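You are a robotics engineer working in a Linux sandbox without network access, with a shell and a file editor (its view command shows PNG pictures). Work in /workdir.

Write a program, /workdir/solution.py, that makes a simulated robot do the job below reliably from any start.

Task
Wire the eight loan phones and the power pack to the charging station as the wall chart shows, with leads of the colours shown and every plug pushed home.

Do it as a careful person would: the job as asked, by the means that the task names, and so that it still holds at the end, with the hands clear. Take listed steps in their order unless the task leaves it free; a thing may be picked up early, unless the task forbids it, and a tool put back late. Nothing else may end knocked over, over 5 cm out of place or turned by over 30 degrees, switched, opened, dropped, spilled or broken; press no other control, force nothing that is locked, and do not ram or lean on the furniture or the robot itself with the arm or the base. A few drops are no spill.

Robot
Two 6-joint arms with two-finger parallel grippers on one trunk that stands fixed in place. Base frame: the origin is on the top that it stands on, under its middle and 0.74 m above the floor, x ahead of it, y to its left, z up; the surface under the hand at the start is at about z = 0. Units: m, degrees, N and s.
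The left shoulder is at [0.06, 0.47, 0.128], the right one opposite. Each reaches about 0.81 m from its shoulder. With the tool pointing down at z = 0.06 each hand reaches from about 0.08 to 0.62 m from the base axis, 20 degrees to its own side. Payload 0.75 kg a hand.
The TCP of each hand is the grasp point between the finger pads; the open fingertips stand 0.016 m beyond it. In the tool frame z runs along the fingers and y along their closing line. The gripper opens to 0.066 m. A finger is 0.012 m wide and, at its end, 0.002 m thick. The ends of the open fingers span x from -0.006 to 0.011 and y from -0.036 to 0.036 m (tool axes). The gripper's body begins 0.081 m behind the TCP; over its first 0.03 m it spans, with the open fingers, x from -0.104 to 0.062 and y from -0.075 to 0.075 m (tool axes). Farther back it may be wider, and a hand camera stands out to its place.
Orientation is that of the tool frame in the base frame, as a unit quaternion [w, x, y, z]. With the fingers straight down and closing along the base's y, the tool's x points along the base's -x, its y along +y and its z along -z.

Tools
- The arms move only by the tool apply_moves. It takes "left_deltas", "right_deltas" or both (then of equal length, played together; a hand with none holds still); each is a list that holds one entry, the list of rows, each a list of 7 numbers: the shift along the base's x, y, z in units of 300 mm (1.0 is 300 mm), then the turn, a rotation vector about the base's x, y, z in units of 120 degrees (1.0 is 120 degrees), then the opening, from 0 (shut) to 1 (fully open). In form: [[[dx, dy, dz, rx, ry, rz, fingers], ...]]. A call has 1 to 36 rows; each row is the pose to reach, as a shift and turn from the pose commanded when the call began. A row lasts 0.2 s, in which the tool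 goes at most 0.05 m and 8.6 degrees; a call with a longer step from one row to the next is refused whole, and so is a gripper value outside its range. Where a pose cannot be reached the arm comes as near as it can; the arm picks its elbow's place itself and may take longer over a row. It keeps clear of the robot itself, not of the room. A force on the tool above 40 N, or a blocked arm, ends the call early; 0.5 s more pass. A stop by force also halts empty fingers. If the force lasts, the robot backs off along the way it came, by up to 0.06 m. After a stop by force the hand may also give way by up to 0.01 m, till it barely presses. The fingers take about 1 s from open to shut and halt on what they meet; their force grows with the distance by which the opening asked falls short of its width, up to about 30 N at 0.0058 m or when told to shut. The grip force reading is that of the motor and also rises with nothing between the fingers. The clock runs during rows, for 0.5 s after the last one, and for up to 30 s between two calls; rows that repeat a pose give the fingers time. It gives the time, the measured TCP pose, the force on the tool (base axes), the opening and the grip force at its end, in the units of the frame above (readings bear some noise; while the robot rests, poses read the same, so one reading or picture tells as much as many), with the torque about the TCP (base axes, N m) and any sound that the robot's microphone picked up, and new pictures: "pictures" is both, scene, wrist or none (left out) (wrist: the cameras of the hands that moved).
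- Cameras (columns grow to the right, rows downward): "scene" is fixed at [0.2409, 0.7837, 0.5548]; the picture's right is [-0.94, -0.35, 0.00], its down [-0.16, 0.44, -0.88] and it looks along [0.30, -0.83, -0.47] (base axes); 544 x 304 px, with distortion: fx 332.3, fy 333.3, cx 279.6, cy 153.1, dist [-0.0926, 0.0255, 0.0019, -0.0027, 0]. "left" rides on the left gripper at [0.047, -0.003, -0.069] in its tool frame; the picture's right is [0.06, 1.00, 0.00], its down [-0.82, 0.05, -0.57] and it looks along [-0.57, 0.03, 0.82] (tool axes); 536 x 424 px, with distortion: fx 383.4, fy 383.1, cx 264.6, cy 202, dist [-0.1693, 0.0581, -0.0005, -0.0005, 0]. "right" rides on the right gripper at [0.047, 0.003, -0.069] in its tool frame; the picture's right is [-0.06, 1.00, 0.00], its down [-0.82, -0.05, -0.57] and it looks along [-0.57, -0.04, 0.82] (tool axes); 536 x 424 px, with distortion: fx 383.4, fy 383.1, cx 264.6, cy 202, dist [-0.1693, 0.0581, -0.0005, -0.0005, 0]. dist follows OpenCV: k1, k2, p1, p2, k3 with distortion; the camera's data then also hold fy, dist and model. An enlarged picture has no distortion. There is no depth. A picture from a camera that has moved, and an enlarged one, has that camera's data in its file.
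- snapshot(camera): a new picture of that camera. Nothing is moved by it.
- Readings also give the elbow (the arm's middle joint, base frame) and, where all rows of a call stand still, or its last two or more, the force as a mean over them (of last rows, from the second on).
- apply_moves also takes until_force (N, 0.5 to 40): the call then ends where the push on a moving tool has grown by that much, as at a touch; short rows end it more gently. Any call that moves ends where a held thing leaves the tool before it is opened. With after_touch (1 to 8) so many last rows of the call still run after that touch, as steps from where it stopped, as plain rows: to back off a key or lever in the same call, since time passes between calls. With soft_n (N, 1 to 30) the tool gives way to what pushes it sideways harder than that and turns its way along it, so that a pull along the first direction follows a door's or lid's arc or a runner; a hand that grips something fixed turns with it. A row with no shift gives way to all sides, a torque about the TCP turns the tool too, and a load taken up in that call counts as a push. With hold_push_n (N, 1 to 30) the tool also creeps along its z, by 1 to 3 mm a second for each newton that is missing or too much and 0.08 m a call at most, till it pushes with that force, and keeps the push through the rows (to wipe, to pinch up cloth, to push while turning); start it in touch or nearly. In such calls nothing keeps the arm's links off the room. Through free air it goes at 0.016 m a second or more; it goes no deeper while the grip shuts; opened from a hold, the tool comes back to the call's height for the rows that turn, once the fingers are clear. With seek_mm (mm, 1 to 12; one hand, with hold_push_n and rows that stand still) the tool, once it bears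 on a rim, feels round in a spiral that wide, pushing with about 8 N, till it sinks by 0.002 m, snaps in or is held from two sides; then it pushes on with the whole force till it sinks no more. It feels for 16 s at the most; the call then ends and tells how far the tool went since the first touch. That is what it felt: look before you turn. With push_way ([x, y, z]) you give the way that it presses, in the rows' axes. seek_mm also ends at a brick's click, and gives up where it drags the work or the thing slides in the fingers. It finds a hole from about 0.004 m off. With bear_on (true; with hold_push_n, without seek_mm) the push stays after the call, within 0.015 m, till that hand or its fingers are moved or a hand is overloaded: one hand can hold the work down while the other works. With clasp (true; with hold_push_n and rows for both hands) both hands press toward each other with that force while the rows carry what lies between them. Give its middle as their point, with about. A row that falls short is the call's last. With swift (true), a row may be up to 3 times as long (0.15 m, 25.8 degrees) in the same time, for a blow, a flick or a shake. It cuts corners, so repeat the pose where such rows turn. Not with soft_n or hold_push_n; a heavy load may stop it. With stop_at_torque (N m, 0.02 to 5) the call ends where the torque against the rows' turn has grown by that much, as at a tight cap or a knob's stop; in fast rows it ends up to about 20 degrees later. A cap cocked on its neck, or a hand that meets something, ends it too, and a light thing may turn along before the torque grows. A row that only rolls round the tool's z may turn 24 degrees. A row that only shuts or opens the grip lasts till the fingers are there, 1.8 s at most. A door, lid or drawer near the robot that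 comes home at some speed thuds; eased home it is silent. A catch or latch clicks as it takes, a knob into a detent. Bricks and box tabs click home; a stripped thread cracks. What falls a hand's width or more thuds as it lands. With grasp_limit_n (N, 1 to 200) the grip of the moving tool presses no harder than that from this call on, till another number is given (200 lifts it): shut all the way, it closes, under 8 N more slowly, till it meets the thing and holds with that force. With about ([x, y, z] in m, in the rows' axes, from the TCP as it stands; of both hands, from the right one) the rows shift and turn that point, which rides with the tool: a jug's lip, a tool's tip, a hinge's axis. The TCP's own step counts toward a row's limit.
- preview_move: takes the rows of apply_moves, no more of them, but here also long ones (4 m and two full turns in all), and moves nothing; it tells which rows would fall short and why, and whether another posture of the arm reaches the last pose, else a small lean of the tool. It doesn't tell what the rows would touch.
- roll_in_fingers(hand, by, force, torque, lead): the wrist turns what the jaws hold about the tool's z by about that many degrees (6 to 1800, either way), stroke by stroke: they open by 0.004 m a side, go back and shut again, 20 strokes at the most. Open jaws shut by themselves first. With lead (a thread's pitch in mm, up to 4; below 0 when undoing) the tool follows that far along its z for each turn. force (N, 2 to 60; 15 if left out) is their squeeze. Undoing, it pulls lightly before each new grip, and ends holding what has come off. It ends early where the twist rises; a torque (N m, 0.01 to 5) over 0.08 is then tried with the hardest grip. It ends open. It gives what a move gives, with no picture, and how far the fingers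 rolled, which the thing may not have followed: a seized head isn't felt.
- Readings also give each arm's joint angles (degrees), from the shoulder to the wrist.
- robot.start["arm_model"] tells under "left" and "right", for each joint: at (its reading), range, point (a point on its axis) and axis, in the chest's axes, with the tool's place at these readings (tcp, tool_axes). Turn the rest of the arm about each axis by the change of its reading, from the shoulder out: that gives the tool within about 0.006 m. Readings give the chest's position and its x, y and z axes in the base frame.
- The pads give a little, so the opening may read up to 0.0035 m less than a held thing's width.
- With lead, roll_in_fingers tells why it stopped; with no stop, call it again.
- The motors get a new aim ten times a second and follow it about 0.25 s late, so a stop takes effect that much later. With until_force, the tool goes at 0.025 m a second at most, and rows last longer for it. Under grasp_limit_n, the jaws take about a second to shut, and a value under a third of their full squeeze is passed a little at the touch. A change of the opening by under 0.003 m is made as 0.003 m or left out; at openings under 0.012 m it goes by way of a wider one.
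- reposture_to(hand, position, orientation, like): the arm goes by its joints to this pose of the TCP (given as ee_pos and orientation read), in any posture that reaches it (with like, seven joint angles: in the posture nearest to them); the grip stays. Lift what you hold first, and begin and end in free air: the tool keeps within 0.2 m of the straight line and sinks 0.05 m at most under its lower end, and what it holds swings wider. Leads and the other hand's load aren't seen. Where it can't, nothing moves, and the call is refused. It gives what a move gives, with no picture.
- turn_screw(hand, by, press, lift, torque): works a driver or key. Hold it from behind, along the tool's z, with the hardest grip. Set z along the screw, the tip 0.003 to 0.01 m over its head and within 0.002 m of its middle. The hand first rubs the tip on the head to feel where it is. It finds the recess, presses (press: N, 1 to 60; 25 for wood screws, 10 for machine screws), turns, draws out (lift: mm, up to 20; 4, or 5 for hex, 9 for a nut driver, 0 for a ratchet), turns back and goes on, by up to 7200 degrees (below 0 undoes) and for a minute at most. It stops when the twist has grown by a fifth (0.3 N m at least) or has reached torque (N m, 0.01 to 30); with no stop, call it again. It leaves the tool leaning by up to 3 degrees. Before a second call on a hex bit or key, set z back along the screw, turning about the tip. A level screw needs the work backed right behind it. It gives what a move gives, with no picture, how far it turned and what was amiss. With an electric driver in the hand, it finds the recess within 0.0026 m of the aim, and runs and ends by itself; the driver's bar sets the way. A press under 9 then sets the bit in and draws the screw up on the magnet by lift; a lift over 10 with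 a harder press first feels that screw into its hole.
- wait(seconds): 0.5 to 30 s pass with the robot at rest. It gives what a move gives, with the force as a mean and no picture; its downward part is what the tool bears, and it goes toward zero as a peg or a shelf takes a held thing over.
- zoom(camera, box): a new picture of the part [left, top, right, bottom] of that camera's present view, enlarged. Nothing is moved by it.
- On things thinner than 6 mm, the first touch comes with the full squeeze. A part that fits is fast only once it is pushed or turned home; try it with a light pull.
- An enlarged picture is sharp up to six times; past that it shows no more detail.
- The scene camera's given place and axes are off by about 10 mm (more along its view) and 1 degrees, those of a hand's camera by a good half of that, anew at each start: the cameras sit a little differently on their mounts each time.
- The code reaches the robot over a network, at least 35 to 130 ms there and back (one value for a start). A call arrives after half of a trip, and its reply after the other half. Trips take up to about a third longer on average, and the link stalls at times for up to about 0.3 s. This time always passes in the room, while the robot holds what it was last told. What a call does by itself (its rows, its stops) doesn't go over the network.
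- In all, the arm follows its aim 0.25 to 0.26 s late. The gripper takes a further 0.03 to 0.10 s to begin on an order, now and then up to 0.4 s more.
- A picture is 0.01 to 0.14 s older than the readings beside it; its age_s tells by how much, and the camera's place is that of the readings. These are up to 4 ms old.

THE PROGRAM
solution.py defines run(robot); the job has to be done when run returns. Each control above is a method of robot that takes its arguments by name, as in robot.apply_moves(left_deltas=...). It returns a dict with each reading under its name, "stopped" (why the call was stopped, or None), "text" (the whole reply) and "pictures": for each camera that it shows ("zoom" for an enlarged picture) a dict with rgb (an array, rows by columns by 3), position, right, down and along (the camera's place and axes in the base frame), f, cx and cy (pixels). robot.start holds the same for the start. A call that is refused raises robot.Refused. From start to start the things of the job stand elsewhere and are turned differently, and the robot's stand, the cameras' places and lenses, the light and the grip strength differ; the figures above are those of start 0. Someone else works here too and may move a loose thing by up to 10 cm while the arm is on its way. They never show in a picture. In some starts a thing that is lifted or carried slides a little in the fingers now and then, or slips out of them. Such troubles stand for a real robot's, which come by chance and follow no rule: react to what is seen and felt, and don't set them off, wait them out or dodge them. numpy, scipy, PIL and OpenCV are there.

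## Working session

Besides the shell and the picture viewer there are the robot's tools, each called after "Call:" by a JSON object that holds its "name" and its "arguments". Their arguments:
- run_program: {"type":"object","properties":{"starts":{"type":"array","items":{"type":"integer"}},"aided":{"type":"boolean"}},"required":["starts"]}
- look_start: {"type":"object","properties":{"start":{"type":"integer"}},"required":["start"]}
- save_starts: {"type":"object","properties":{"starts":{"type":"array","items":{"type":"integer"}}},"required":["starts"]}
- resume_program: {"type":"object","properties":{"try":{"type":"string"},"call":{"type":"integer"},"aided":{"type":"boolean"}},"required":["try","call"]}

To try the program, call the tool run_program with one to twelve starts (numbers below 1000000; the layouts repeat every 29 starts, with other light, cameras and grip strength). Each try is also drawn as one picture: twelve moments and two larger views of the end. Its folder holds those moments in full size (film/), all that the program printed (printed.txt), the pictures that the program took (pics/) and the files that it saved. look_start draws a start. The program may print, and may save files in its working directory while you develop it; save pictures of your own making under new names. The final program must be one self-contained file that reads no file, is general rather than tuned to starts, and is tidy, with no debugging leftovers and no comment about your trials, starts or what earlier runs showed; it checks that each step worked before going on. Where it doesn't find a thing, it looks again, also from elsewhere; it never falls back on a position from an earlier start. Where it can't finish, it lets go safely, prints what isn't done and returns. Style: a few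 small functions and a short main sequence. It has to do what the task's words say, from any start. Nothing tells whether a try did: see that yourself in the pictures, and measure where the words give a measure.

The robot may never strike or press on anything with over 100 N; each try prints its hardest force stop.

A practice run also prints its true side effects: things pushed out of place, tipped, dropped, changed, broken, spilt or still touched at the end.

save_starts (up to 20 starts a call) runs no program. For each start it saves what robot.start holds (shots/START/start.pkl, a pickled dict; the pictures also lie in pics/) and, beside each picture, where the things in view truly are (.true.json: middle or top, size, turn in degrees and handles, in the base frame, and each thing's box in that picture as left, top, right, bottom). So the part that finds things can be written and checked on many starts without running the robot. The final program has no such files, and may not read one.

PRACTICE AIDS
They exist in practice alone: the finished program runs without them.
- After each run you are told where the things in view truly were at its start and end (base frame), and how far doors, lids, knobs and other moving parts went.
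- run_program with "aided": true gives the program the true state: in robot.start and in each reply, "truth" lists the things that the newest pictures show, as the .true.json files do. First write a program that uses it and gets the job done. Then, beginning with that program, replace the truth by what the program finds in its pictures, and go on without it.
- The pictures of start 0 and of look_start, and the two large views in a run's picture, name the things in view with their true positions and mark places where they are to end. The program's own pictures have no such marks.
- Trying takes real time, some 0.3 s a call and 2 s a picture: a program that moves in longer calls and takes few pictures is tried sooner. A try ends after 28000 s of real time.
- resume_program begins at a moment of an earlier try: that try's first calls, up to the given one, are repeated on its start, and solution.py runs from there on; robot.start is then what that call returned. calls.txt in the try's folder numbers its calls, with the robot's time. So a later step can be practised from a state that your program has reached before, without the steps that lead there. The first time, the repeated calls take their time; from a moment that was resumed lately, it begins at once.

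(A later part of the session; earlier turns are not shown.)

View /workdir/my/m.png

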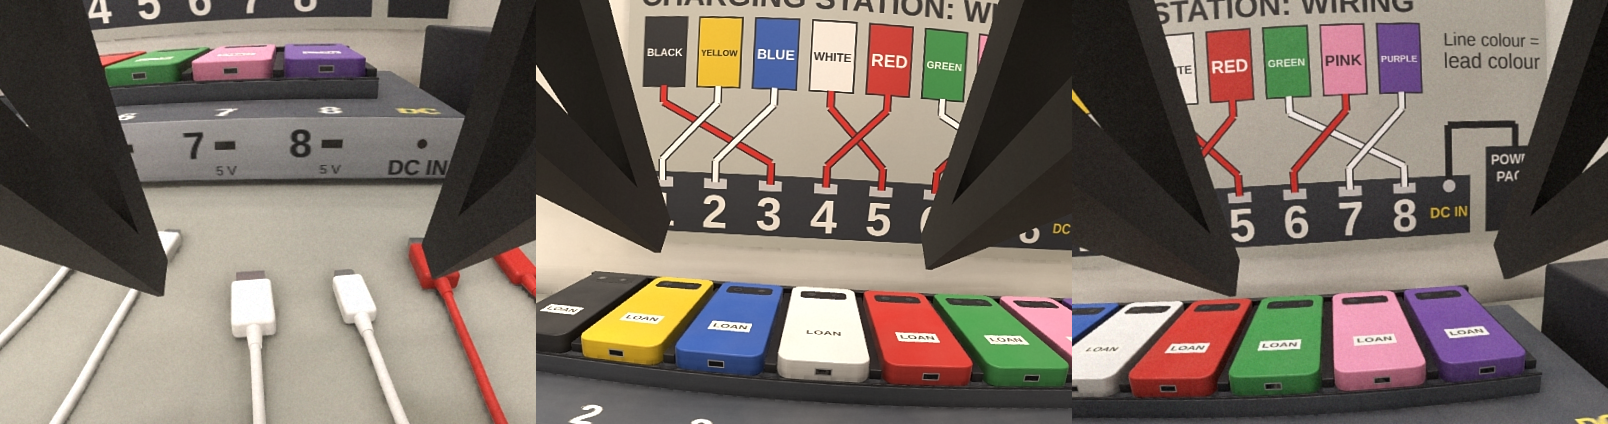

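```bash
cd /workdir/src; cat a_base.py b_arm.py
```

```text
import contextlib
import dataclasses
import functools
import itertools
import operator
import re

import cv2
import numpy as np
from numpy.linalg import inv, norm
from scipy import ndimage
from scipy.optimize import linear_sum_assignment
from scipy.spatial.transform import Rotation

MM, DEG = 0.001, np.pi / 180
FIRST = operator.itemgetter(0)


# ---------------------------------------------------------------- geometry

def frame(rotation, position):
    T = np.eye(4)
    T[:3, :3], T[:3, 3] = rotation, position
    return T


def shift(x=0.0, y=0.0, z=0.0):
    return frame(np.eye(3), (x, y, z))


def twist(v):
    """The pose with translation v[:3] and rotation vector v[3:]."""
    return frame(cv2.Rodrigues(np.array(v[3:6], float))[0], v[:3])


def turn(x=0.0, y=0.0, z=0.0):
    return twist((0, 0, 0, x, y, z))


def gap(A, B):
    """Shift and rotation vector, in base axes, that take pose A to pose B."""
    return np.r_[B[:3, 3] - A[:3, 3], Rotation.from_matrix(B[:3, :3] @ A[:3, :3].T).as_rotvec()]


def moved(A, step):
    return frame(twist(step)[:3, :3] @ A[:3, :3], A[:3, 3] + step[:3])


def carry(T, points):
    return np.asarray(points) @ T[:3, :3].T + T[:3, 3]


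def heading(T):
    return np.arctan2(T[1, 0], T[0, 0])


def dip(T):
    return -np.arcsin(T[2, 0])


def level(pose, z):
    return shift(*pose[:2, 3], z) @ turn(z=heading(pose))


def hand(pitch):
    """Fingers down and closing along y, their tips leaning ahead by pitch."""
    return turn(y=np.pi - pitch)


def solve(residual, x, sigma, scales):
    """Robust Gauss-Newton fit with a zero-mean prior; gives the estimate and its covariance."""
    x, sigma = np.array(x, float), np.asarray(sigma, float)
    for scale in scales:
        r = residual(x)
        J = np.array([residual(x + d) - r for d in np.diag(sigma * 1e-3)]).T * 1e3
        weight = 1 / (1 + (r / scale) ** 2)
        spread = inv(J.T @ (J * weight[:, None]) + np.eye(len(x)))
        x -= sigma * (spread @ (J.T @ (weight * r) + x / sigma))
    return x, spread * np.outer(sigma, sigma)


# ---------------------------------------------------------------- pictures

LYING = frame([[0, -1, 0], [-1, 0, 0], [0, 0, -1]], (0, 0, 0))    # picture axes on a level face
UPRIGHT = frame([[0, 0, 1], [-1, 0, 0], [0, -1, 0]], (0, 0, 0))   # and on one that faces the robot


def told_pose(picture):
    axes = np.c_[picture["right"], picture["down"], picture["along"]]
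    return frame(Rotation.from_matrix(axes).as_matrix(), picture["position"])


class View:
    """A hand camera's picture, with its lens and its pose in the base frame."""

    def __init__(self, arm, picture):
        self.arm, self.q, self.width, self.rgb = arm, arm.q, arm.width, picture["rgb"].astype("f")
        self.grey = self.rgb.mean(2)
        self.focal = np.array([picture["f"], picture.get("fy", picture["f"])])
        self.centre = np.array([picture["cx"], picture["cy"]])
        self.lens = picture.get("dist", np.zeros(5))
        self.tool = arm.tool
        self.pose = self.tool @ arm.camera

    def project(self, points, pose=None):
        k1, k2, p1, p2, _ = self.lens
        local = carry(inv(self.pose if pose is None else pose), points)
        depth = np.maximum(local[..., 2], MM)
        x, y = local[..., 0] / depth, local[..., 1] / depth
        r = np.minimum(x * x + y * y, 1.5)
        gain = 1 + r * (k1 + r * k2) + 2 * (p1 * y + p2 * x) * (r < 1.5)
        return np.stack([x * gain + p2 * r, y * gain + p1 * r], -1) * self.focal + self.centre

    def at_height(self, points, z):
        """Where the sight lines through points reach a height."""
        eye = self.pose[:3, 3]
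        return eye + (points - eye) * (z - eye[2]) / (points - eye)[..., 2:]

    def inside(self, pixels, margin=0):
        return ((pixels >= margin) & (pixels <= np.array(self.grey.shape[::-1]) - 1 - margin)).all(-1)

    def flat(self, image, plane, size, step):
        """The image as it lies on the x-y plane of a pose, over size around its origin."""
        u, v = grid(size, step)
        return sample(image, self.project(carry(plane, np.stack([u, v, 0 * u], -1))))


def grid(size, step):
    return np.meshgrid(*[step * np.arange(-(n := int(side / step / 2)), n + 1) for side in size])


def sample(image, pixels):
    return cv2.remap(image, pixels.astype("f"), None, cv2.INTER_LINEAR)


def block(u, v, width, height):
    step = u[0, 1] - u[0, 0]
    return np.clip((width / 2 - abs(u)) / step + 0.5, 0, 1) * np.clip((height / 2 - abs(v)) / step + 0.5, 0, 1)


def disc(u, v, width):
    return np.clip((width / 2 - np.hypot(u, v)) / (u[0, 1] - u[0, 0]) + 0.5, 0, 1)


def lettering(u, v, text, width, height, stroke=17):
    page = np.zeros((200, 100 + 110 * len(text)), np.uint8)
    for i, letter in enumerate(text):
        cv2.putText(page, letter, (40 + 110 * i, 150), cv2.FONT_HERSHEY_SIMPLEX, 4, 1, stroke)
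    x, y, w, h = cv2.boundingRect(page)
    page = cv2.GaussianBlur(page.astype("f"), (0, 0), 0.6 * (u[0, 1] - u[0, 0]) * h / height)
    return sample(page, np.stack([x + w * (0.5 + u / width), y + h * (0.5 + v / height)], -1))


def correlate(patch, pattern):
    grain = np.random.default_rng(0).random(patch.shape, "f")   # keeps blank areas from matching
    return cv2.matchTemplate(patch + 2 * grain, cv2.GaussianBlur(pattern.astype("f"), (0, 0), 0.7), cv2.TM_CCOEFF_NORMED)


def spot(view, plane, mark, reach):
    """Where on a plane, within reach of its origin, a mark shows, and how well it matches."""
    size, draw = mark
    if not view.inside(view.project(plane[:3, 3])):
        return None, 0
    step = max(0.8 * norm(plane[:3, 3] - view.pose[:3, 3]) / view.focal[0], 0.15 * MM)
    patch = view.flat(view.grey, plane, np.array(size) * MM + 2 * reach + 4 * step, step)
    score = correlate(patch, draw(*grid(size, step / MM)))
    row, col = np.unravel_index(score.argmax(), score.shape)
    if not (0 < row < len(score) - 1 and 0 < col < score.shape[1] - 1):
        return None, 0
    top = [(a - c) / (2 * (a - 2 * b + c)) for a, b, c in (score[row, col - 1:col + 2], score[row - 1:row + 2, col])]
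    u, v = (np.add((col, row), top) - np.array(score.shape[::-1]) // 2) * step
    return carry(plane, (u, v, 0)), score[row, col]


# ---------------------------------------------------------------- arms

OPEN = 66 * MM
FINGERTIP = np.array([8.6 * MM, OPEN / 2, 15.3 * MM])   # an open finger's corner on the camera's side
CORNERS = (0.075, 0, -0.06), (-0.104, 0, -0.081)        # of the hand's camera, and of its body on the other side
STIFFNESS = np.array([150.0, 130.0, 250.0, 40.0, 65.0, 40.0])   # of the joints, N m per radian


class Trouble(Exception):
    """A step did not work."""


class Arm:
    """Kinematics, calibration and state of one arm; q are the joint angles as the motors read them."""

    def __init__(self, name, start):
        model, joints = start["arm_model"][name], [0, 1, 3, 4, 5, 6]
        chest = frame(np.transpose(start["chest axes"]), start["chest position"])
        self.name, self.side = name, 1 if name == "left" else -1
        self.zero = np.radians(model["at"])[joints]
        self.limits = np.radians(model["range"])[joints]
        self.points = carry(chest, np.array(model["point"])[joints])
        self.axes = [chest[:3, :3] @ axis / norm(axis) for axis in np.array(model["axis"])[joints]]
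        self.tip = chest @ frame(Rotation.from_matrix(np.transpose(model["tool_axes"])).as_matrix(), model["tcp"])
        self.read(start)
        self.aim = self.q + self.strain
        self.mount = inv(self.forward(self.q)[0]) @ told_pose(start["pictures"][name])
        self.stand, self.sights, self.fingertips, self.opening = np.eye(4), [], None, OPEN
        self.drift = np.zeros(2)   # how far, in millimetres, to aim beside a mouth to hit it
        self.correct(np.zeros(18))
        self.sight = View(self, start["pictures"][name])

    def correct(self, error):
        self.error, self.offsets = error, error[:6]
        self.camera, self.base = self.mount @ twist(error[6:12]), self.stand @ twist(error[12:])

    def forward(self, q):
        """The tool's pose, and each joint's place and axis, in the robot's frame."""
        T, points, axes = np.eye(4), [], []
        for point, axis, angle in zip(self.points, self.axes, q - self.zero):
            points.append(T[:3, :3] @ point + T[:3, 3])
            axes.append(T[:3, :3] @ axis)
            R = cv2.Rodrigues(axis * angle)[0]
            T = T @ frame(R, point - R @ point)
        return T @ self.tip, np.array(points), np.array(axes)

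    def jacobian(self, q):
        T, points, axes = self.forward(q)
        return T, np.vstack([np.cross(axes, T[:3, 3] - points).T, axes.T])

    def inverse(self, pose, q, free=6):
        """The readings, near q, at which the tool truly has this pose, or with three free joints its position; else None."""
        pose = inv(self.base) @ pose
        for _ in range(25):
            T, J = self.jacobian(q + self.offsets)
            miss, J = gap(T, pose)[:free], J[:free] * (np.arange(6) < free)
            if abs(miss).max() < 1e-5:
                return q
            step = np.linalg.solve(J.T @ J + 1e-6 * np.eye(6), J.T @ miss)
            q = q + step * min(1, 0.4 / abs(step).max())
        return None

    def posture(self, pose, near):
        """Of the two ways of the wrist that give a pose, the one within the joints' ranges that is nearer; else None."""
        q = self.inverse(pose, near)
        if q is None:
            return None
        flipped = q + np.r_[0, 0, 0, np.pi, -2 * (q[4] + self.offsets[4]), np.pi]
        ways = [np.angle(np.exp(1j * way)) for way in (q, flipped)]
        ways = [way for way in ways if (abs(way - self.limits.mean(1)) < np.ptp(self.limits, axis=1) / 2 - 3 * DEG).all()]
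        return self.inverse(pose, min(ways, key=lambda way: abs(way - near).sum() + abs(way[3]) / 2)) if ways else None

    def sag(self, q):
        """How far the joints give under the part of the arm's weight that the motors do not make up for."""
        T, points, axes = self.forward(q)
        loads = (points[2], 2, 0.67), (points[4], 3, 2.87), (T[:3, 3], 6, 1.73)   # place, joints before it, newtons
        return sum(-load * np.cross(axes, place - points)[:, 2] * (np.arange(6) < n) for place, n, load in loads) / STIFFNESS

    def play(self, q):
        """How far friction lets each joint trail its aim."""
        return np.array([0.14, 0.28, 0.44, 0.11, 0.22, 0.08]) * DEG + [0, 0.85, 0, 0, 0, 0] * abs(self.sag(q))

    def follow(self, told):
        T, J = self.jacobian(self.q)
        weight = np.array([10, 10, 10, 1, 1, 1]) ** 2   # the position is told more finely than the angles
        self.q = self.q + np.linalg.solve(J.T * weight @ J + 0.1 * np.eye(6), J.T * weight @ gap(T, told))

    def read(self, reply):
        get = lambda key: np.array(reply[f"{self.name}_{key}"], float)
        self.q = np.radians(np.delete(get("joint angles"), 2))
        self.follow(frame(Rotation.from_quat(np.roll(get("orientation"), -1)).as_matrix(), get("ee_pos")))
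        self.width, self.force = float(get("width")), get("ft_force")
        _, points, axes = self.forward(self.q)
        torque = np.r_[np.cross(axes[:3], points[4] - points[:3]) @ self.force, axes[3:] @ get("moment")]
        self.strain = 0.3 * self.sag(self.q) - torque / STIFFNESS

    def tool_at(self, q):
        return self.base @ self.forward(q + self.offsets)[0]

    @property
    def tool(self):
        return self.tool_at(self.q)

    @property
    def shoulder(self):
        return carry(self.base, self.points[1])

    def raised(self):
        """The tool's pose straight above, high enough to clear all that is on the table."""
        return shift(z=max(0.14 - self.tool[2, 3], 0)) @ self.tool

    def clear(self, q):
        """Whether the hand and the wrist keep off the robot's mast, which leans back, and off the arm's own foot."""
        T, points, _ = self.forward(q + self.offsets)
        x, y, z = np.r_[carry(T, [(0, 0, 0), (0.03, 0, -0.1), CORNERS[1]]), points[4:5]].T
        mast = np.hypot(x + 0.6 * np.maximum(z - 0.09, 0), y)
        parts = carry(T, [(0, 0, 0), (0, -0.04, -0.05), (0, 0.04, -0.05), (0.075, 0, -0.093), CORNERS[1]])
        foot = norm(parts - (*points[0, :2], 0.026), axis=1)
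        return (mast > (0.075, 0.12, 0.07, 0.16)).all() and (foot > (0.141, 0.159, 0.159, 0.116, 0.136)).all()

    def reaches(self, pose):
        """Whether the tool gets to a pose with a bent elbow and wrist, clear of the robot and the station."""
        q = self.posture(pose, self.zero)
        over = all(x < 0 or y > 0.35 or z > 0.092 for x, y, z in carry(pose, CORNERS))
        return q is not None and q[2] > 30 * DEG and abs(q[4]) > 12 * DEG and over and self.clear(q)

    def course(self, poses, pace):
        """Joint angles, one set a row, that lead the tool on straight lines through the poses, or round the robot itself."""
        course = [self.q]
        for pose in poses:
            q, here, goal = course[-1], self.tool_at(course[-1]), self.posture(pose, course[-1])
            if goal is None and (goal := self.inverse(pose, q, 3)) is None:
                raise Trouble(f"out of the {self.name} arm's reach")
            low = min(here[2, 3], pose[2, 3]) < 0.05   # close to the table the hand goes gently
            rows = int(max(norm((pose - here)[:3, 3]) / (min(pace, 15 * MM) if low else pace), abs(goal - q).max() / (7.5 * DEG))) + 1
            for share in np.arange(1, rows + 1) / rows:
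                even = q + share * (goal - q)
                ways = (self.inverse(shift(ahead) @ moved(here, share * gap(here, pose)), even, 3) for ahead in np.arange(0, 0.2, 0.015))
                course.append(next((way for way in ways if way is not None and (low or share == 1 or self.clear(way))), even))
        return course[1:]

    def ahead(self, course):
        """Aims that run ahead of a course by as much as the joints will trail."""
        aims, lead = [], np.zeros(6)
        for last, q in zip([self.q] + course, course):
            lead = np.clip((q - last) / (0.03 * DEG), -1, 1) if norm(q - last) > 1e-6 else lead
            aims.append(q + self.play(q) * lead)
        return aims

    def spread(self, aims):
        """The aims, kept within the joints' ranges, with more between those that lie too far apart for one row."""
        spread, aims = [], list(np.clip(aims, self.limits[:, 0] + 2 * DEG, self.limits[:, 1] - 2 * DEG))
        for last, aim in zip([self.aim] + aims, aims):
            step = gap(self.forward(last)[0], self.forward(aim)[0])
            spread += list(np.linspace(last, aim, int(max(norm(step[:3]) / 0.046, norm(step[3:]) / (7.6 * DEG))) + 2)[1:])
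        return spread

    def rows(self, aims):
        start, *poses = [self.forward(aim - self.sag(aim))[0] for aim in [self.aim] + aims]
        scale = np.repeat([0.3, 120 * DEG], 3)
        return [[[*map(float, gap(start, pose) / scale), float(self.opening / OPEN)] for pose in poses]]


class Rig:
    """Both arms, their cameras and the microphone."""

    def __init__(self, robot):
        self.robot, self.heard = robot, set()
        self.arms = self.left, self.right = Arm("left", robot.start), Arm("right", robot.start)

    def call(self, control, **arguments):
        try:
            reply = getattr(self.robot, control)(**arguments)
        except self.robot.Refused as refusal:
            raise Trouble(f"refused: {refusal}")
        self.heard |= {sound for sound in ("snap", "pop") if sound in str(reply.get("heard"))}
        return reply

    def send(self, aims):
        """Plays each arm's list of joint aims; tells whether all of them were reached, or nearly."""
        aims = {arm: arm.spread(rows) for arm, rows in aims.items()}
        length = max(map(len, aims.values()), default=0)
        turns = [norm(gap(arm.tool, arm.tool_at(aim))[3:]) for arm, rows in aims.items() for aim in rows]
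        count = 36 if max(turns, default=0) < 80 * DEG else 15   # a call's rows must stay within half a turn
        done = 0
        while done < length:
            part = {arm: (rows + rows[-1:] * length)[done:min(done + count, length)] for arm, rows in aims.items()}
            reply = self.call("apply_moves", **{f"{arm.name}_deltas": arm.rows(rows) for arm, rows in part.items()})
            short = re.search(r"out of reach.*?row (\d+)(?:.*?short by ([\d.]+) m)?", reply["text"])   # such a row ends the call
            for arm in self.arms:
                arm.read(reply)
                aim = part.get(arm, [arm.aim])[-1]
                arm.aim = arm.q + arm.strain if short or reply["stopped"] or abs(aim - arm.q).max() > 30 * DEG else aim
            if reply["stopped"] or short and float(short[2] or 1) > 10 * MM:
                return False
            done += max(int(short[1]), 1) if short else count
        return True

    def move(self, paths, pace=30 * MM, learn=0.3):
        """Leads each arm's tool through its poses, at most pace in a row; later moves make up for a share of the miss."""
        courses = {arm: arm.course(poses, pace) for arm, poses in paths.items()}
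        if not self.send({arm: arm.ahead(course) for arm, course in courses.items()}):
            raise Trouble("a move was cut short")
        for arm, course in courses.items():
            arm.aim = arm.aim + learn * np.clip(arm.q - course[-1], -DEG, DEG)

    def glide(self, arm, poses):
        """Leads a tool through poses so evenly that a hanging lead, which swings once in five rows, stays calm."""
        course = arm.course(poses, 25 * MM)
        for part in np.array_split(course, len(course) // 26 + 1):
            part = np.pad([arm.q, *part], ((3, 4), (0, 0)), "edge")
            part = ndimage.convolve1d(part, np.bartlett(11) / 5, axis=0, mode="nearest")
            if not self.send({arm: arm.ahead(list(part))}):
                raise Trouble("a move was cut short")

    def trim(self, arm, pose):
        """Makes up for what friction has kept a tool short of a pose."""
        if norm(gap(pose, arm.tool)[:3]) > 2.5 * MM and norm(arm.force) < 14:
            self.send({arm: 2 * [arm.aim + arm.course([pose], 30 * MM)[-1] - arm.q]})

    def grip(self, arm, opening):
        arm.opening = opening
        self.send({arm: [arm.aim]})

    def look(self, arm, points=None, margin=8 * MM):
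        """A new picture from a hand's camera, enlarged about the points if any are given."""
        if points is None:
            picture = self.call("snapshot", camera=arm.name)["pictures"][arm.name]
        else:
            points, size = np.array(points)[:, None] + margin * np.r_[np.eye(3), -np.eye(3)], np.array(arm.sight.grey.shape[::-1])
            pixels = arm.sight.project(points.reshape(-1, 3), arm.tool @ arm.camera)
            half = size * min((np.ptp(pixels, axis=0) / size).max(), 1) / 2
            middle = np.clip((pixels.min(0) + pixels.max(0)) / 2, half, size - half)
            picture = self.call("zoom", camera=arm.name, box=[int(side) for side in np.r_[middle - half, middle + half]])["pictures"]["zoom"]
        arm.follow(told_pose(picture) @ inv(arm.mount))
        return View(arm, picture)

    def rest(self, arm):
        """Takes an empty hand up and out of the way."""
        rest = arm.base @ shift(0.3, arm.side * 0.4, 0.24) @ hand(0)
        if norm(gap(arm.tool, rest)[:3]) > 0.03:
            self.move({arm: [arm.raised(), rest]}, 40 * MM)

    def make_room(self, arm):
        self.rest(self.left if arm is self.right else self.right)
```

```bash
cd /workdir/src; cat c_station.py g_job.py
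```

```text
# ---------------------------------------------------------------- the station, and calibrating the arms on it
# All poses are in the station's frame: origin on the table under port 5, x into the station, y to the left.

BAYS = range(1, 9)
PORT = (19, 11), lambda u, v: -block(u, v, 13.2, 5.6)
SOCKET = (16, 9), lambda u, v: 0.4 * block(u, v, 10.9, 5.1) - 1.4 * block(u, v, 9.5, 3.7)
SLOT = (11, 5.2), lambda u, v: -block(u, v, 9.5, 3.7)
JACK = (14, 12), lambda u, v: -disc(u, v, 6.5)
VOLTS = (18, 8), lambda u, v: -lettering(u, v, "5V", 13.2, 6, 12)
LABEL = (39, 25), lambda u, v: block(u, v, 30, 15.5) - 0.35 * block(u, v, 25, 8)


def numeral(bay, scale=1):
    return (23 * scale, 23 * scale), lambda u, v: lettering(u, v, str(bay), 12 * scale, 17.5 * scale)


def at_bay(bay, x, y, z):
    return shift(x * MM, ((5 - bay) * 68 + y) * MM, z * MM)


def port_pose(bay):
    return at_bay(bay, 0, 0, 28)


def phone_pose(bay):
    return at_bay(bay, 49.95, 0, 67.6)


DC_IN = at_bay(8, 0, -58, 28)
MARKS = [(DC_IN @ UPRIGHT, JACK)] + [mark for bay in BAYS for mark in (
    (port_pose(bay) @ UPRIGHT, PORT), (phone_pose(bay) @ UPRIGHT, SOCKET),
    (at_bay(bay, 0.43, 0.66, 10.25) @ UPRIGHT, VOLTS), (at_bay(bay, 90.45, 0, 75.2) @ LYING, LABEL))]


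def spot_marks(view, marks, reach):
    """The place and the pixel of each mark that shows."""
    return [(plane[:3, 3], view.project(point)) for plane, mark in marks for point, score in [spot(view, plane, mark, reach)] if score > 0.61]


def fit_camera(view, prior, points, pixels, sigma, scale):
    """Moves a view's pose so that the points fall on their pixels; gives the misses and the covariance."""
    miss = lambda x: (view.project(points, prior @ twist(x)) - pixels).ravel() / 0.3
    x, spread = solve(miss, gap(np.eye(4), inv(prior) @ view.pose), sigma, np.geomspace(scale * 8, scale, 6))
    view.pose = prior @ twist(x)
    return norm(miss(x).reshape(-1, 2), axis=1) * 0.3, spread


def find_numerals(view):
    """Sets a view's pose, and its arm's stand, roughly by the row of numerals on the station's top."""
    step, best = 1.25 * MM, (0, None)
    patterns = [numeral(bay)[1](*grid((23, 23), step / MM)) for bay in BAYS]
    for yaw in np.arange(-20, 21, 4) * DEG:
        plane = shift(0.42, 0, 0.046) @ turn(z=yaw) @ LYING
        patch = view.flat(view.grey, plane, (1.0, 0.5), step)
        votes = sum(np.roll(ndimage.maximum_filter(np.maximum(correlate(patch, pattern) - 0.5, 0), (9, 15)),
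                            round((5 - bay) * 68 * MM / step), 1) for bay, pattern in zip(BAYS, patterns))
        votes = cv2.GaussianBlur(votes, (0, 0), 2)
        if votes.max() > best[0]:
            v, u = (np.unravel_index(votes.argmax(), votes.shape) - np.array(votes.shape) // 2) * step
            best = votes.max(), plane @ shift(u, v) @ inv(LYING) @ shift(-0.0136, 0, -0.046)
    if best[0] < 0.45:
        return False
    view.pose, view.arm.stand = inv(best[1]) @ view.pose, inv(best[1])
    seen = spot_marks(view, [(at_bay(bay, 13.6, 0.3, 46) @ LYING, numeral(bay)) for bay in BAYS], 14 * MM)
    if len(seen) >= 2:
        fit_camera(view, view.pose, *map(np.array, zip(*seen)), [0.004] * 3 + [0.005] * 3, 10)
    return len(seen) >= 2


def sight_station(view, reaches):
    """Finds the camera's pose from the station's marks and adds it to the arm's sights."""
    prior = view.pose
    for reach in reaches:
        seen = spot_marks(view, MARKS, reach * MM)
        if len(seen) < 5:
            return False
        miss, spread = fit_camera(view, prior, *map(np.array, zip(*seen)), [0.01] * 3 + [0.05] * 3, reach / 2)
    if (miss < 1).sum() < max(5, 0.6 * len(seen)):
        return False
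    spread = spread + np.diag([0.25 * MM] * 3 + [0.05 * DEG] * 3) ** 2
    view.arm.sights.append((view.q, view.pose, inv(np.linalg.cholesky(spread))))
    return True


def sight_fingertips(views):
    """Finds the corners of the open fingers, which stay dark in all views of one camera."""
    light = np.max([view.grey / np.percentile(view.grey, 90) for view in views], 0)
    parts, corners = ndimage.label(ndimage.binary_opening(light < 0.55))[0], []
    for side, edge in ((1, parts[:, 0]), (-1, parts[:, -1])):
        v, u = np.nonzero(parts == np.bincount(edge)[1:].argmax() + 1)
        tip = (side * u - v).argmax()
        corners.append((u[tip], v[tip]))
    corners = cv2.cornerSubPix(np.minimum(light, 0.8), np.float32(corners), (9, 9), (2, 2), (3, 20, 0.01))
    views[0].arm.fingertips = corners


def calibrate(arm):
    """Fits the joint offsets, the camera's mount and the arm's base to all that its camera has seen."""
    def misses(error):
        arm.correct(error)
        parts = [weight @ gap(np.eye(4), inv(arm.tool_at(q) @ arm.camera) @ seen) for q, seen, weight in arm.sights]
        if arm.fingertips is not None:
            parts += list((arm.sight.project([FINGERTIP * (1, -1, 1), FINGERTIP], arm.camera) - arm.fingertips) / 0.7)
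        return np.concatenate(parts)

    sigma = np.r_[np.array([1, 1, 1, 3, 2, 3]) * DEG, [5 * MM] * 3, [0.6 * DEG] * 3, 0.2, 0.2, 3 * MM, 0.004, 0.004, 0.3]
    arm.correct(solve(misses, arm.error, sigma, [100, 10, 3])[0])


def find_station(rig):
    for x, y, pitch in ((0.24, 0.15, 0), (0.3, 0.13, 10), (0.2, 0.2, -10)):
        lost = [arm for arm in rig.arms if not arm.sights]
        rig.move({arm: [shift(x, arm.side * y, 0.19) @ hand(pitch * DEG)] for arm in lost})
        for arm in lost:
            if find_numerals(view := rig.look(arm)) and sight_station(view, (12, 5, 2)):
                calibrate(arm)
        if all(arm.sights for arm in rig.arms):
            return
    raise Trouble("the charging station was not found")


def survey_station(rig):
    """Finds the station and calibrates both arms by looking at it from several sides."""
    find_station(rig)
    views = []
    for x, y_left, y_right, z, yaw, pitch, roll in (
            (-70, 230, -50, 135, -22, 5, 8), (-110, 240, -70, 85, 0, 30, 0), (-60, 170, -150, 125, 22, 25, -10),
            (-85, 40, -240, 75, 0, 18, 0), (-170, 30, -250, 65, 20, 20, 0), (-80, 90, -200, 140, 15, 30, 12),
            (-80, 140, -140, 80, -20, 0, 0), (-170, 280, -40, 65, -25, 20, 0), (-160, 200, -180, 65, 5, 25, 0)):
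        rig.move({arm: [shift(x * MM, y * MM, z * MM) @ turn(z=yaw * DEG) @ turn(x=roll * DEG) @ hand(pitch * DEG)]
                  for arm, y in zip(rig.arms, (y_left, y_right))})
        for arm in rig.arms:
            views.append(rig.look(arm))
            if sight_station(views[-1], (10, 4, 2)):
                calibrate(arm)
    for arm in rig.arms:
        sight_fingertips([view for view in views if view.arm is arm])
        calibrate(arm)


# ---------------------------------------------------------------- the wall chart and the power pack

RING = (14, 14), lambda u, v: disc(u, v, 8) - disc(u, v, 6.6)


def colour_shares(rgb, white):
    """How far each cell of a flat picture stands out from its grey ground as red, black or white.

    White is that share lighter than the ground."""
    ground = cv2.medianBlur(rgb.astype("B"), 51) + np.float32(1)
    r, g, b = np.moveaxis(rgb / ground, -1, 0)
    shade = cv2.medianBlur(np.where(b < 0.7, ground[..., 2] - 1, rgb[..., 2]).astype("B"), 7)   # the ground with its shadows
    shade = cv2.morphologyEx(shade, cv2.MORPH_OPEN, cv2.getStructuringElement(cv2.MORPH_ELLIPSE, (27, 27))) + np.float32(1)
    shade = np.minimum(shade, ground[..., 2])
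    shares = {"red": (r - g) / 0.7, "white": (rgb[..., 2] / shade - 1) / np.clip(1.2 * (255 / shade - 1), 0.1, white),
              "black": (0.9 - np.maximum(r, 1.3 * r - 0.3 * g)) / 0.55}
    return {colour: np.clip(2 * share - 0.5, 0, 1) for colour, share in shares.items()}


def find_chart(views):
    """The chart's pose from its row of numerals: origin at the 5, axes as the station's."""
    chart = shift(0.296, -0.02, 0.126)
    for reach in (70 * MM, 20 * MM):
        seen = [(view, bay, view.project(point)) for view in views for bay in BAYS
                for point, score in [spot(view, chart @ at_bay(bay, 0, 0, 0) @ UPRIGHT, numeral(bay, 2.5), reach)] if score > 0.6]
        if len(seen) < 5:
            return None
        miss = lambda x: np.concatenate([view.project((chart @ twist(x) @ at_bay(bay, 0, 0, 0))[:3, 3]) - pixel for view, bay, pixel in seen])
        chart = chart @ twist(solve(miss, np.zeros(6), [0.05, 0.05, 0.02, 0.003, 0.003, 0.1], [30, 10, 5, 2, 2])[0])
    return chart


def hues(views, poses):
    """The colour at each pose, from the view that has it nearest to its middle."""
    colours = []
    for pose in poses:
        view = min(views, key=lambda view: abs(view.project(pose[:3, 3]) - view.centre)[0])
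        colours.append(np.log(np.median(view.flat(view.rgb, pose, (0.03, 0.01), MM), axis=(0, 1)) + 20))
    return np.array(colours) - np.mean(colours, axis=0)


def trace_chart(views, chart):
    """For each port: the bay of the phone that the chart joins to it, the line's colour and how much of the line shows."""
    colours, along = ("red", "white"), np.linspace(0.05, 0.95, 40)
    shown = np.zeros((2, 8, 8, len(along)))
    for view in views:
        band = view.flat(view.rgb, chart @ shift(z=0.096) @ UPRIGHT, (0.641, 0.081), MM)
        board = cv2.erode(cv2.medianBlur(band[..., 0].astype("B"), 15), np.ones((21, 21))) > 0.4 * band[..., 0].max()
        shares = {colour: cv2.dilate(share * board, np.ones((5, 7))) for colour, share in colour_shares(band, 0.25).items()}
        for k, port, box in np.ndindex(2, 8, 8):
            line = np.c_[322 + 67.5 * (box - 4 + (port - box) * along), 40 + 71 * (along - 0.5)]
            shown[k, port, box] = np.maximum(shown[k, port, box], sample(shares[colours[k]], line[None])[0])
    shown = shown.mean(3)
    boxes = hues(views, [chart @ at_bay(bay, 0, 0, 168) @ UPRIGHT for bay in BAYS])
    phones = hues(views, [at_bay(bay, 130, 0, 75) @ LYING for bay in BAYS])
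    bays = linear_sum_assignment(norm(boxes[:, None] - phones, axis=2))[1] + 1
    return [(int(bays[box]), colours[shown[:, port, box].argmax()], shown[:, port, box].max())
            for port, box in zip(*linear_sum_assignment(-shown.max(0)))]


def read_chart(rig):
    for aside, z in ((0, 0.19), (-0.03, 0.2), (0.03, 0.18)):
        rig.move({arm: [shift(-0.08, y + aside, z) @ hand(45 * DEG)] for arm, y in zip(rig.arms, (0.15, -0.12))})
        views = [rig.look(arm) for arm in rig.arms]
        if (chart := find_chart(views)) is not None:
            lines = trace_chart(views, chart)
            note("chart", None, text=str([(a, b, round(c, 2).item()) for a, b, c in lines]))
            if min(shown for _, _, shown in lines) > 0.55:
                return [(port, bay, colour) for port, (bay, colour, _) in zip(BAYS, lines)]
    raise Trouble("the wall chart could not be read")


def sight_pack(view):
    """The pose of the pack's socket, found by the yellow lettering above it; None if it does not show."""
    u, v = grid((0.32, 0.24), MM / 2)
    r, g, b = np.moveaxis(view.flat(view.rgb, shift(0, -0.415, 0.047), (0.32, 0.24), MM / 2), -1, 0)
    yellow = (g > 1.5 * b + 10) & (r > 1.5 * b + 10)
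    words, count = ndimage.label(cv2.dilate(yellow.astype("B"), np.ones((21, 21))))
    for word in range(1, count + 1):
        points = np.c_[u[yellow & (words == word)], v[yellow & (words == word)] - 0.415]
        if len(points) > 100:
            spread, axes = np.linalg.eigh(np.cov(points.T))
            facing = turn(z=np.arctan(axes[1, 0] / axes[0, 0]))
            point, score = spot(view, shift(*points.mean(0), 0.028) @ facing @ UPRIGHT, RING, 6 * MM)
            if 0.012 < spread[1] ** 0.5 < 0.017 and score > 0.5:
                return shift(*view.at_height(point, 0.028)) @ facing
    return None


def find_pack(rig):
    arm = rig.right
    rig.make_room(arm)
    arm.opening = OPEN
    for x, y in ((-0.07, -0.365), (-0.12, -0.43), (-0.02, -0.41), (-0.15, -0.35)):
        rig.move({arm: [arm.raised(), shift(x, y, 0.15) @ hand(10 * DEG)]})
        socket = sight_pack(view := rig.look(arm))
        note("pack", view, at=None if socket is None else gap(np.eye(4), socket) / U)
        if socket is not None:
            return socket
    raise Trouble("the power pack was not found")


# ---------------------------------------------------------------- the job

@dataclasses.dataclass(eq=False)
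class Link:
    """Two sockets that a lead is to join."""
    first: Socket
    second: Socket
    tries: int = 0
    stalls: int = 0   # tries at the second end since the first was plugged in

    @property
    def done(self):
        return self.first.home and self.second.home

    def covers(self, pose):
        """Whether the loop of this lead, if it is wired, may reach a place."""
        return self.done and sum(norm((socket.pose @ shift(-0.025) - pose)[:3, 3]) for socket in (self.first, self.second)) < LEAD - 0.085


def box(*sides):
    return np.array(list(itertools.product(*sides))) * MM


class Job:
    """Wires the leads one by one from left to right, clearing the table before each port first."""

    def __init__(self, rig, chart, pack):
        self.rig, self.table, self.grip = rig, Table(), None
        self.landing = None   # where the second plug of the lead in work is to come down
        self.pack = Socket("the power pack", "black", BARREL, RING, pack)
        self.links = [Link(Socket(f"port {port}", colour, WIDE, PORT, port_pose(port)),
                           Socket(f"the phone in bay {bay}", colour, NARROW, SLOT, phone_pose(bay))) for port, bay, colour in chart]
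        self.links.append(Link(Socket("DC IN", "black", BARREL, JACK, DC_IN), self.pack))
        self.sockets = sorted((socket for link in self.links for socket in (link.first, link.second)), key=lambda socket: -socket.pose[1, 3])

    def solids(self):
        """The corners of the station, the power pack, the plugs in them and the foot of the robot's mast."""
        station = [box((-1, 200), (-310, 316), (0, 47)), box((45, 200), (-245, 316), (0, 76))]
        plugs = [carry(socket.pose, box((-34, 0), (-11, 11), (-6, 6))) for socket in self.sockets if socket.filled]
        pack, mast = box((-6, 150), (-55, 55), (-28, 68)), box((-55, 55), (-60, 60), (0, 10))
        return station + plugs + [carry(self.pack.pose, pack), carry(self.rig.left.base, mast)]

    def hover(self, place, distance=0.29, slant=0):
        """Brings the nearer hand's camera over a place; gives its arm."""
        rig = self.rig
        arms = sorted(rig.arms, key=lambda arm: abs(arm.shoulder[1] - place[1]) + 0.3 * abs(arm.tool[1, 3] - place[1]))
        arm, tool = overhead(arms, place, distance, slant)
        rig.make_room(arm)
        if arm.tool[2, 3] < 0.09 or arm.opening < OPEN:
            rig.move({arm: [arm.raised()]})
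        arm.opening = OPEN
        rig.move({arm: [tool]}, 40 * MM)
        return arm

    def look(self, x, y):
        self.table.update(self.rig.look(self.hover((x, y))), self.solids())

    def survey(self):
        for y in -0.34, -0.2, -0.06, 0.08, 0.21, 0.35:
            self.attempt(self.look, -0.16, y)

    def search(self, colour):
        """The loose plugs of a colour; looks for them farther afield if none is known for sure."""
        known = lambda: [plug for plug in self.table.plugs if plug.colour == colour]
        for x, y in itertools.product((-0.12, -0.28), np.arange(0.5, -0.46, -0.095)):
            if all(plug.doubts > 2 for plug in known()):
                self.attempt(self.look, x, y)
        if not known():
            raise Trouble(f"no loose {colour} lead was found")
        return known()

    def check(self, socket):
        """Looks whether a socket still has its plug, and whether that is home and straight."""
        fits = []
        for aside in 0, 0.03, -0.03:
            arm = self.hover((0.035, socket.pose[1, 3] + aside, 0.05), 0.21, 35)
            view = self.rig.look(arm, carry(socket.pose, socket.kind.solid), 15 * MM)
            pose, share = fit_outline(view, socket.colour, socket.kind, socket.pose, np.repeat([MM, DEG], 3) * (3, 1.5, 0.3, 1, 1.5, 4), 5)
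            empty = spot(view, socket.pose @ UPRIGHT, socket.mark, 2 * MM)[1]
            note("check", view, colour=socket.colour, kind=socket.kind.name, pose=pose, share=share, name=socket.name, off=gap(np.eye(4), inv(socket.pose) @ pose) / U, empty=float(empty))
            fits.append((share * (empty < 0.8), inv(socket.pose) @ pose))
            if fits[-1][0] > 0.6:
                break
        share, off = max(fits, key=FIRST)
        socket.filled = share > 0.4
        socket.home = socket.filled and off[0, 3] > -1.6 * MM and abs(heading(off)) < 7 * DEG

    def inspect(self):
        for socket in self.sockets:
            if socket.filled:
                self.check(socket)
        self.rig.heard.discard("pop")

    def take(self, plug, goal):
        plug.tries += 1
        self.table.tried.append(plug)
        grip = self.grip = Grip(self.rig, plug, goal)
        grip.close(grip.examine())
        return grip

    def pull(self, socket):
        grip = self.grip = Grip(self.rig, Plug(socket.colour, socket.kind, socket.pose), socket.pose)
        self.rig.heard.add("pop")   # whatever comes of this, the sockets are to be looked at again
        above = [link for link in self.links if link.second is not socket and abs((link.second.pose - socket.pose)[1, 3]) < 0.01]
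        grip.pull(1 if above and above[0].first.pose[1, 3] < socket.pose[1, 3] else -1)
        socket.filled = socket.home = False
        return grip

    def in_way(self, poses):
        """Whether any of the poses is where the lead in work is to come down."""
        x, y = (np.array(poses) - self.landing)[:, :2, 3].T
        return ((x > -0.075) & (y > -0.065) & (y < 0.16)).any()

    def lay_aside(self, grip, near, regrip=False):
        """Lays the lead in hand down at a clear place near a pose: out of the way, or where it can be gripped better."""
        self.table.lift(grip.plug)
        rows, bother = ((-0.09, -0.18), 1500) if regrip else ((-0.18, -0.2, -0.225, -0.25, -0.28), 450)
        arm, own = grip.arm, shift(0, -0.05 * (grip.plug.side > 0))
        places = [shift(x, y, grip.kind.body[2] / 2) @ turn(z=0.08) for x in rows for y in np.arange(-0.405, 0.43, 0.015) if abs(y - near[1, 3]) < 0.3]
        awkward = lambda place: sum(not handles(arm, hold(WIDE, PUSHING[0]), place @ turn(z=yaw)) for yaw in (-0.5, -0.1))
        costs = self.table.clutter(places) + [1500 * norm((place - near)[:2, 3]) + bother * awkward(place)
                                              + 3000 * self.in_way([place, place @ shift(0, -0.05)]) * (place[0, 3] < -0.1) for place in places]
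        place = next((place for place in np.array(places)[costs.argsort()] @ own if handles(arm, inv(grip.held), place)), grip.refuge)
        note("PARK", None, colour=grip.plug.colour, kind=grip.kind.name, at=gap(np.eye(4), place) / U, cost=costs.min(), awkward=awkward(place))
        grip.swing(place, place @ shift(0, 0.05 * grip.plug.side))
        grip.lay(place)
        self.look(place[0, 3] - 0.02, place[1, 3] + 0.025 * grip.plug.side)

    def next_plug(self, socket):
        """A plug of the next lead to lift, and whether that lead is to go into the socket or only lies in the way."""
        plugs = self.search(socket.colour)
        in_way = [plug for plug in self.table.plugs if self.in_way([plug.pose, *plug.cable])]
        chosen = min(plugs, key=lambda plug: plug.doubts + plug.tries + 1.3 * (plug.kind is not socket.kind) + 0.3 * plug.side
                     + plug.crowding / 400 - 3 * plug.pose[1, 3] - 0.9 * (plug in in_way))
        others = [plug for plug in in_way if plug not in (chosen, self.table.mate(chosen)) and plug.flaws + (plug.side > 0) < 2 and plug.doubts < 3]
        return min(others, default=chosen, key=lambda plug: plug.crowding + 100 * plug.doubts + 50 * plug.side - 200 * plug.pose[1, 3]), not others

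    def clear_way(self, socket):
        """Lays aside the other leads that lie before a socket; gives a plug of the lead that is to go into it."""
        self.look(self.landing[0, 3] - 0.06, self.landing[1, 3] + 0.03)
        for _ in range(16):
            plug, wanted = self.next_plug(socket)
            if not plug.fresh:
                plug.fresh = True
                self.look(plug.pose[0, 3] - 0.04, plug.pose[1, 3] - 0.01)
            elif wanted:
                return plug
            else:
                self.lay_aside(self.take(plug, plug.pose), plug.pose)
        raise Trouble(f"the table before {socket.name} is not clear")

    def first_end(self, socket):
        """Lays a lead out before a socket, its other plug at the landing, and plugs it in."""
        grip, beside = self.take(self.clear_way(socket), socket.pose), self.landing @ shift(0, 0.05)
        if grip.kind is not socket.kind or not grip.sound():
            note("REGRIP", None)
            return self.lay_aside(grip, beside, regrip=True)
        self.table.lift(grip.plug)
        for plug in self.table.plugs:
            plug.settled = plug.distance(self.landing) > 0.06
        short = shift(-0.018, 0.05) if grip.kind is BARREL else shift()   # a round plug rolls on when it has landed
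        grip.swing(beside @ short, self.landing @ short @ shift(0, -0.07 * (grip.plug.side > 0)))
        grip.refuge = beside
        before = socket.pose @ shift(-0.034)   # coming from the side, the fingers push the cable of the phone above away
        aside = shift(-0.005, beside[1, 3] - before[1, 3]) @ before
        grip.go([shift(-0.03, 0, 0.03) @ aside, aside, before], 12 * MM)
        grip.insert(socket)

    def other_end(self, seated, kind):
        """The loose plug of the lead that hangs from a socket, if it lies free near the landing."""
        for aside in 0, -0.06, 0.07:
            self.look(self.landing[0, 3] - 0.04, self.landing[1, 3] + aside)
            plugs = [plug for plug in self.table.plugs if plug.colour == seated.colour and (plug.kind is kind or not plug.checked)
                     and not plug.settled and plug.doubts < 3 and plug.distance(self.landing) < 0.085 and self.free(plug.cable[0])
                     and norm((plug.pose @ shift(-0.017) - seated.pose @ shift(-0.017))[:2, 3]) > 0.037]
            if plugs:
                plug = min(plugs, key=lambda plug: plug.distance(self.landing) + 0.06 * plug.doubts + 0.06 * (plug.kind is not kind))
                plug.kind = kind
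                return plug
        return None

    def free(self, pose):
        return not any(link.covers(pose) for link in self.links)

    def fetch(self, seated):
        """Tows the loose end of the lead that hangs from a socket to the landing, by its cable; tells whether it could."""
        cable, root = self.table.trace(seated.colour, seated.pose), seated.pose @ shift(-0.03)
        for step, pose in reversed(list(enumerate(cable))):
            rest = LEAD - 0.03 - step * STEP
            way = [level(pose, MM), level(pose, 0.03) @ shift(-0.015), shift(-0.05, 0, 0.9 * rest) @ self.landing @ turn(z=-0.5),
                   self.landing @ turn(z=-0.5) @ shift(-rest, 0, 0.006)]
            if (0.045 < rest < 0.15 and pose[0, 3] < -0.05 and self.free(pose) and not self.table.touched(pose, 12)
                    and all(norm((place - root)[:3, 3]) < step * STEP - 0.015 for place in way)):
                note("TOW", None, rest=rest, at=gap(np.eye(4), pose) / U)
                tow(self.rig, way)
                return True
        return False

    def second_end(self, plug, socket):
        note("landed", None, off=gap(self.landing, plug.pose) / U, crowding=plug.crowding)
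        if socket is self.pack:
            socket.pose = find_pack(self.rig)
        grip = self.take(plug, socket.pose)
        if grip.kind is not socket.kind:
            raise Trouble("another lead's plug was taken")
        grip.refuge = self.landing
        self.table.lift(plug)
        if not grip.sound():
            raise Trouble("the plug had to be laid down again")
        before = socket.pose @ shift(-0.027)
        grip.go([shift(-0.01, 0, 0.04) @ grip.pose, shift(-0.01, 0, before[2, 3] + 0.03) @ grip.pose, shift(-0.01, 0, 0.03) @ before, before])
        grip.insert(socket)

    def advance(self, link):
        """Takes a link on from the state it is in; a lead whose loose end cannot be had is unplugged to begin again."""
        first, second = link.first, link.second
        hemmed = any(socket.filled and -0.2 < (socket.pose - first.pose)[1, 3] < -0.01 for socket in self.sockets if socket is not second)
        self.landing = level(first.pose, 0) @ (shift(-0.072, -0.055) if second is self.pack else shift(-0.18 if hemmed else -0.07, -0.08))
        for socket in first, second:
            if socket.filled and not socket.home:
                note("RESEAT", None, name=socket.name)
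                self.pull(socket).insert(socket)
        if not first.filled and not second.filled:
            self.first_end(first)
        if first.filled != second.filled:
            seated, empty = (first, second) if first.filled else (second, first)
            link.stalls += 1
            if link.stalls < 5 and (plug := self.other_end(seated, empty.kind)):
                self.second_end(plug, empty)
            elif link.stalls >= 5 or not self.fetch(seated):
                note("UNPLUG", None, name=first.name)
                link.stalls = 0
                self.pull(seated).set_down()

    def let_go(self):
        """After trouble: lays down what is held and gets the hands clear."""
        rig, grip = self.rig, self.grip
        with contextlib.suppress(Trouble):
            if grip and grip.held is not None and grip.arm.width > EMPTY:
                grip.set_down()
        for arm in rig.arms:
            with contextlib.suppress(Trouble):
                rig.grip(arm, max(arm.opening, 26 * MM))
                rig.move({arm: [arm.raised()]}, 12 * MM)
        self.grip = None

    def attempt(self, step, *arguments):
        try:
            step(*arguments)
        except Trouble as trouble:
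            note("TROUBLE", None, text=str(trouble))
            self.let_go()
            return False
        return True

    def pending(self):
        return [link for link in self.links if not link.done and link.tries < 16]

    def wire(self):
        fine = bool(self.table.plugs)
        while links := self.pending():
            note("checkpoint", None, _job=self, link=links[0].first.name)
            if not fine:
                self.attempt(self.survey)
            links[0].tries += 1
            fine = self.attempt(self.advance, links[0])
            if "pop" in self.rig.heard or not self.pending():
                fine = not any(self.attempt(self.inspect) for _ in range(3)) and fine
        for arm in self.rig.arms:
            self.attempt(self.rig.rest, arm)


def prepare(rig):
    """Looks at the station, the wall chart and the power pack; gives the job, or None if that fails time and again."""
    for _ in range(3):
        try:
            rig.move({arm: [arm.raised()] for arm in rig.arms})
            survey_station(rig)
            return Job(rig, read_chart(rig), find_pack(rig))
        except Trouble as trouble:
            note("TROUBLE", None, text=str(trouble))
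            reason = trouble
    print(f"Nothing is wired: {reason}.")
    return None


def run(robot):
    rig = Rig(robot)
    job = prepare(rig)
    if job is None:
        return
    job.wire()
    missing = [f"{link.first.name} to {link.second.name}" for link in job.links if not link.done]
    print(f"Not wired: {', '.join(missing)}." if missing else "All leads are wired and their plugs are home.")
```

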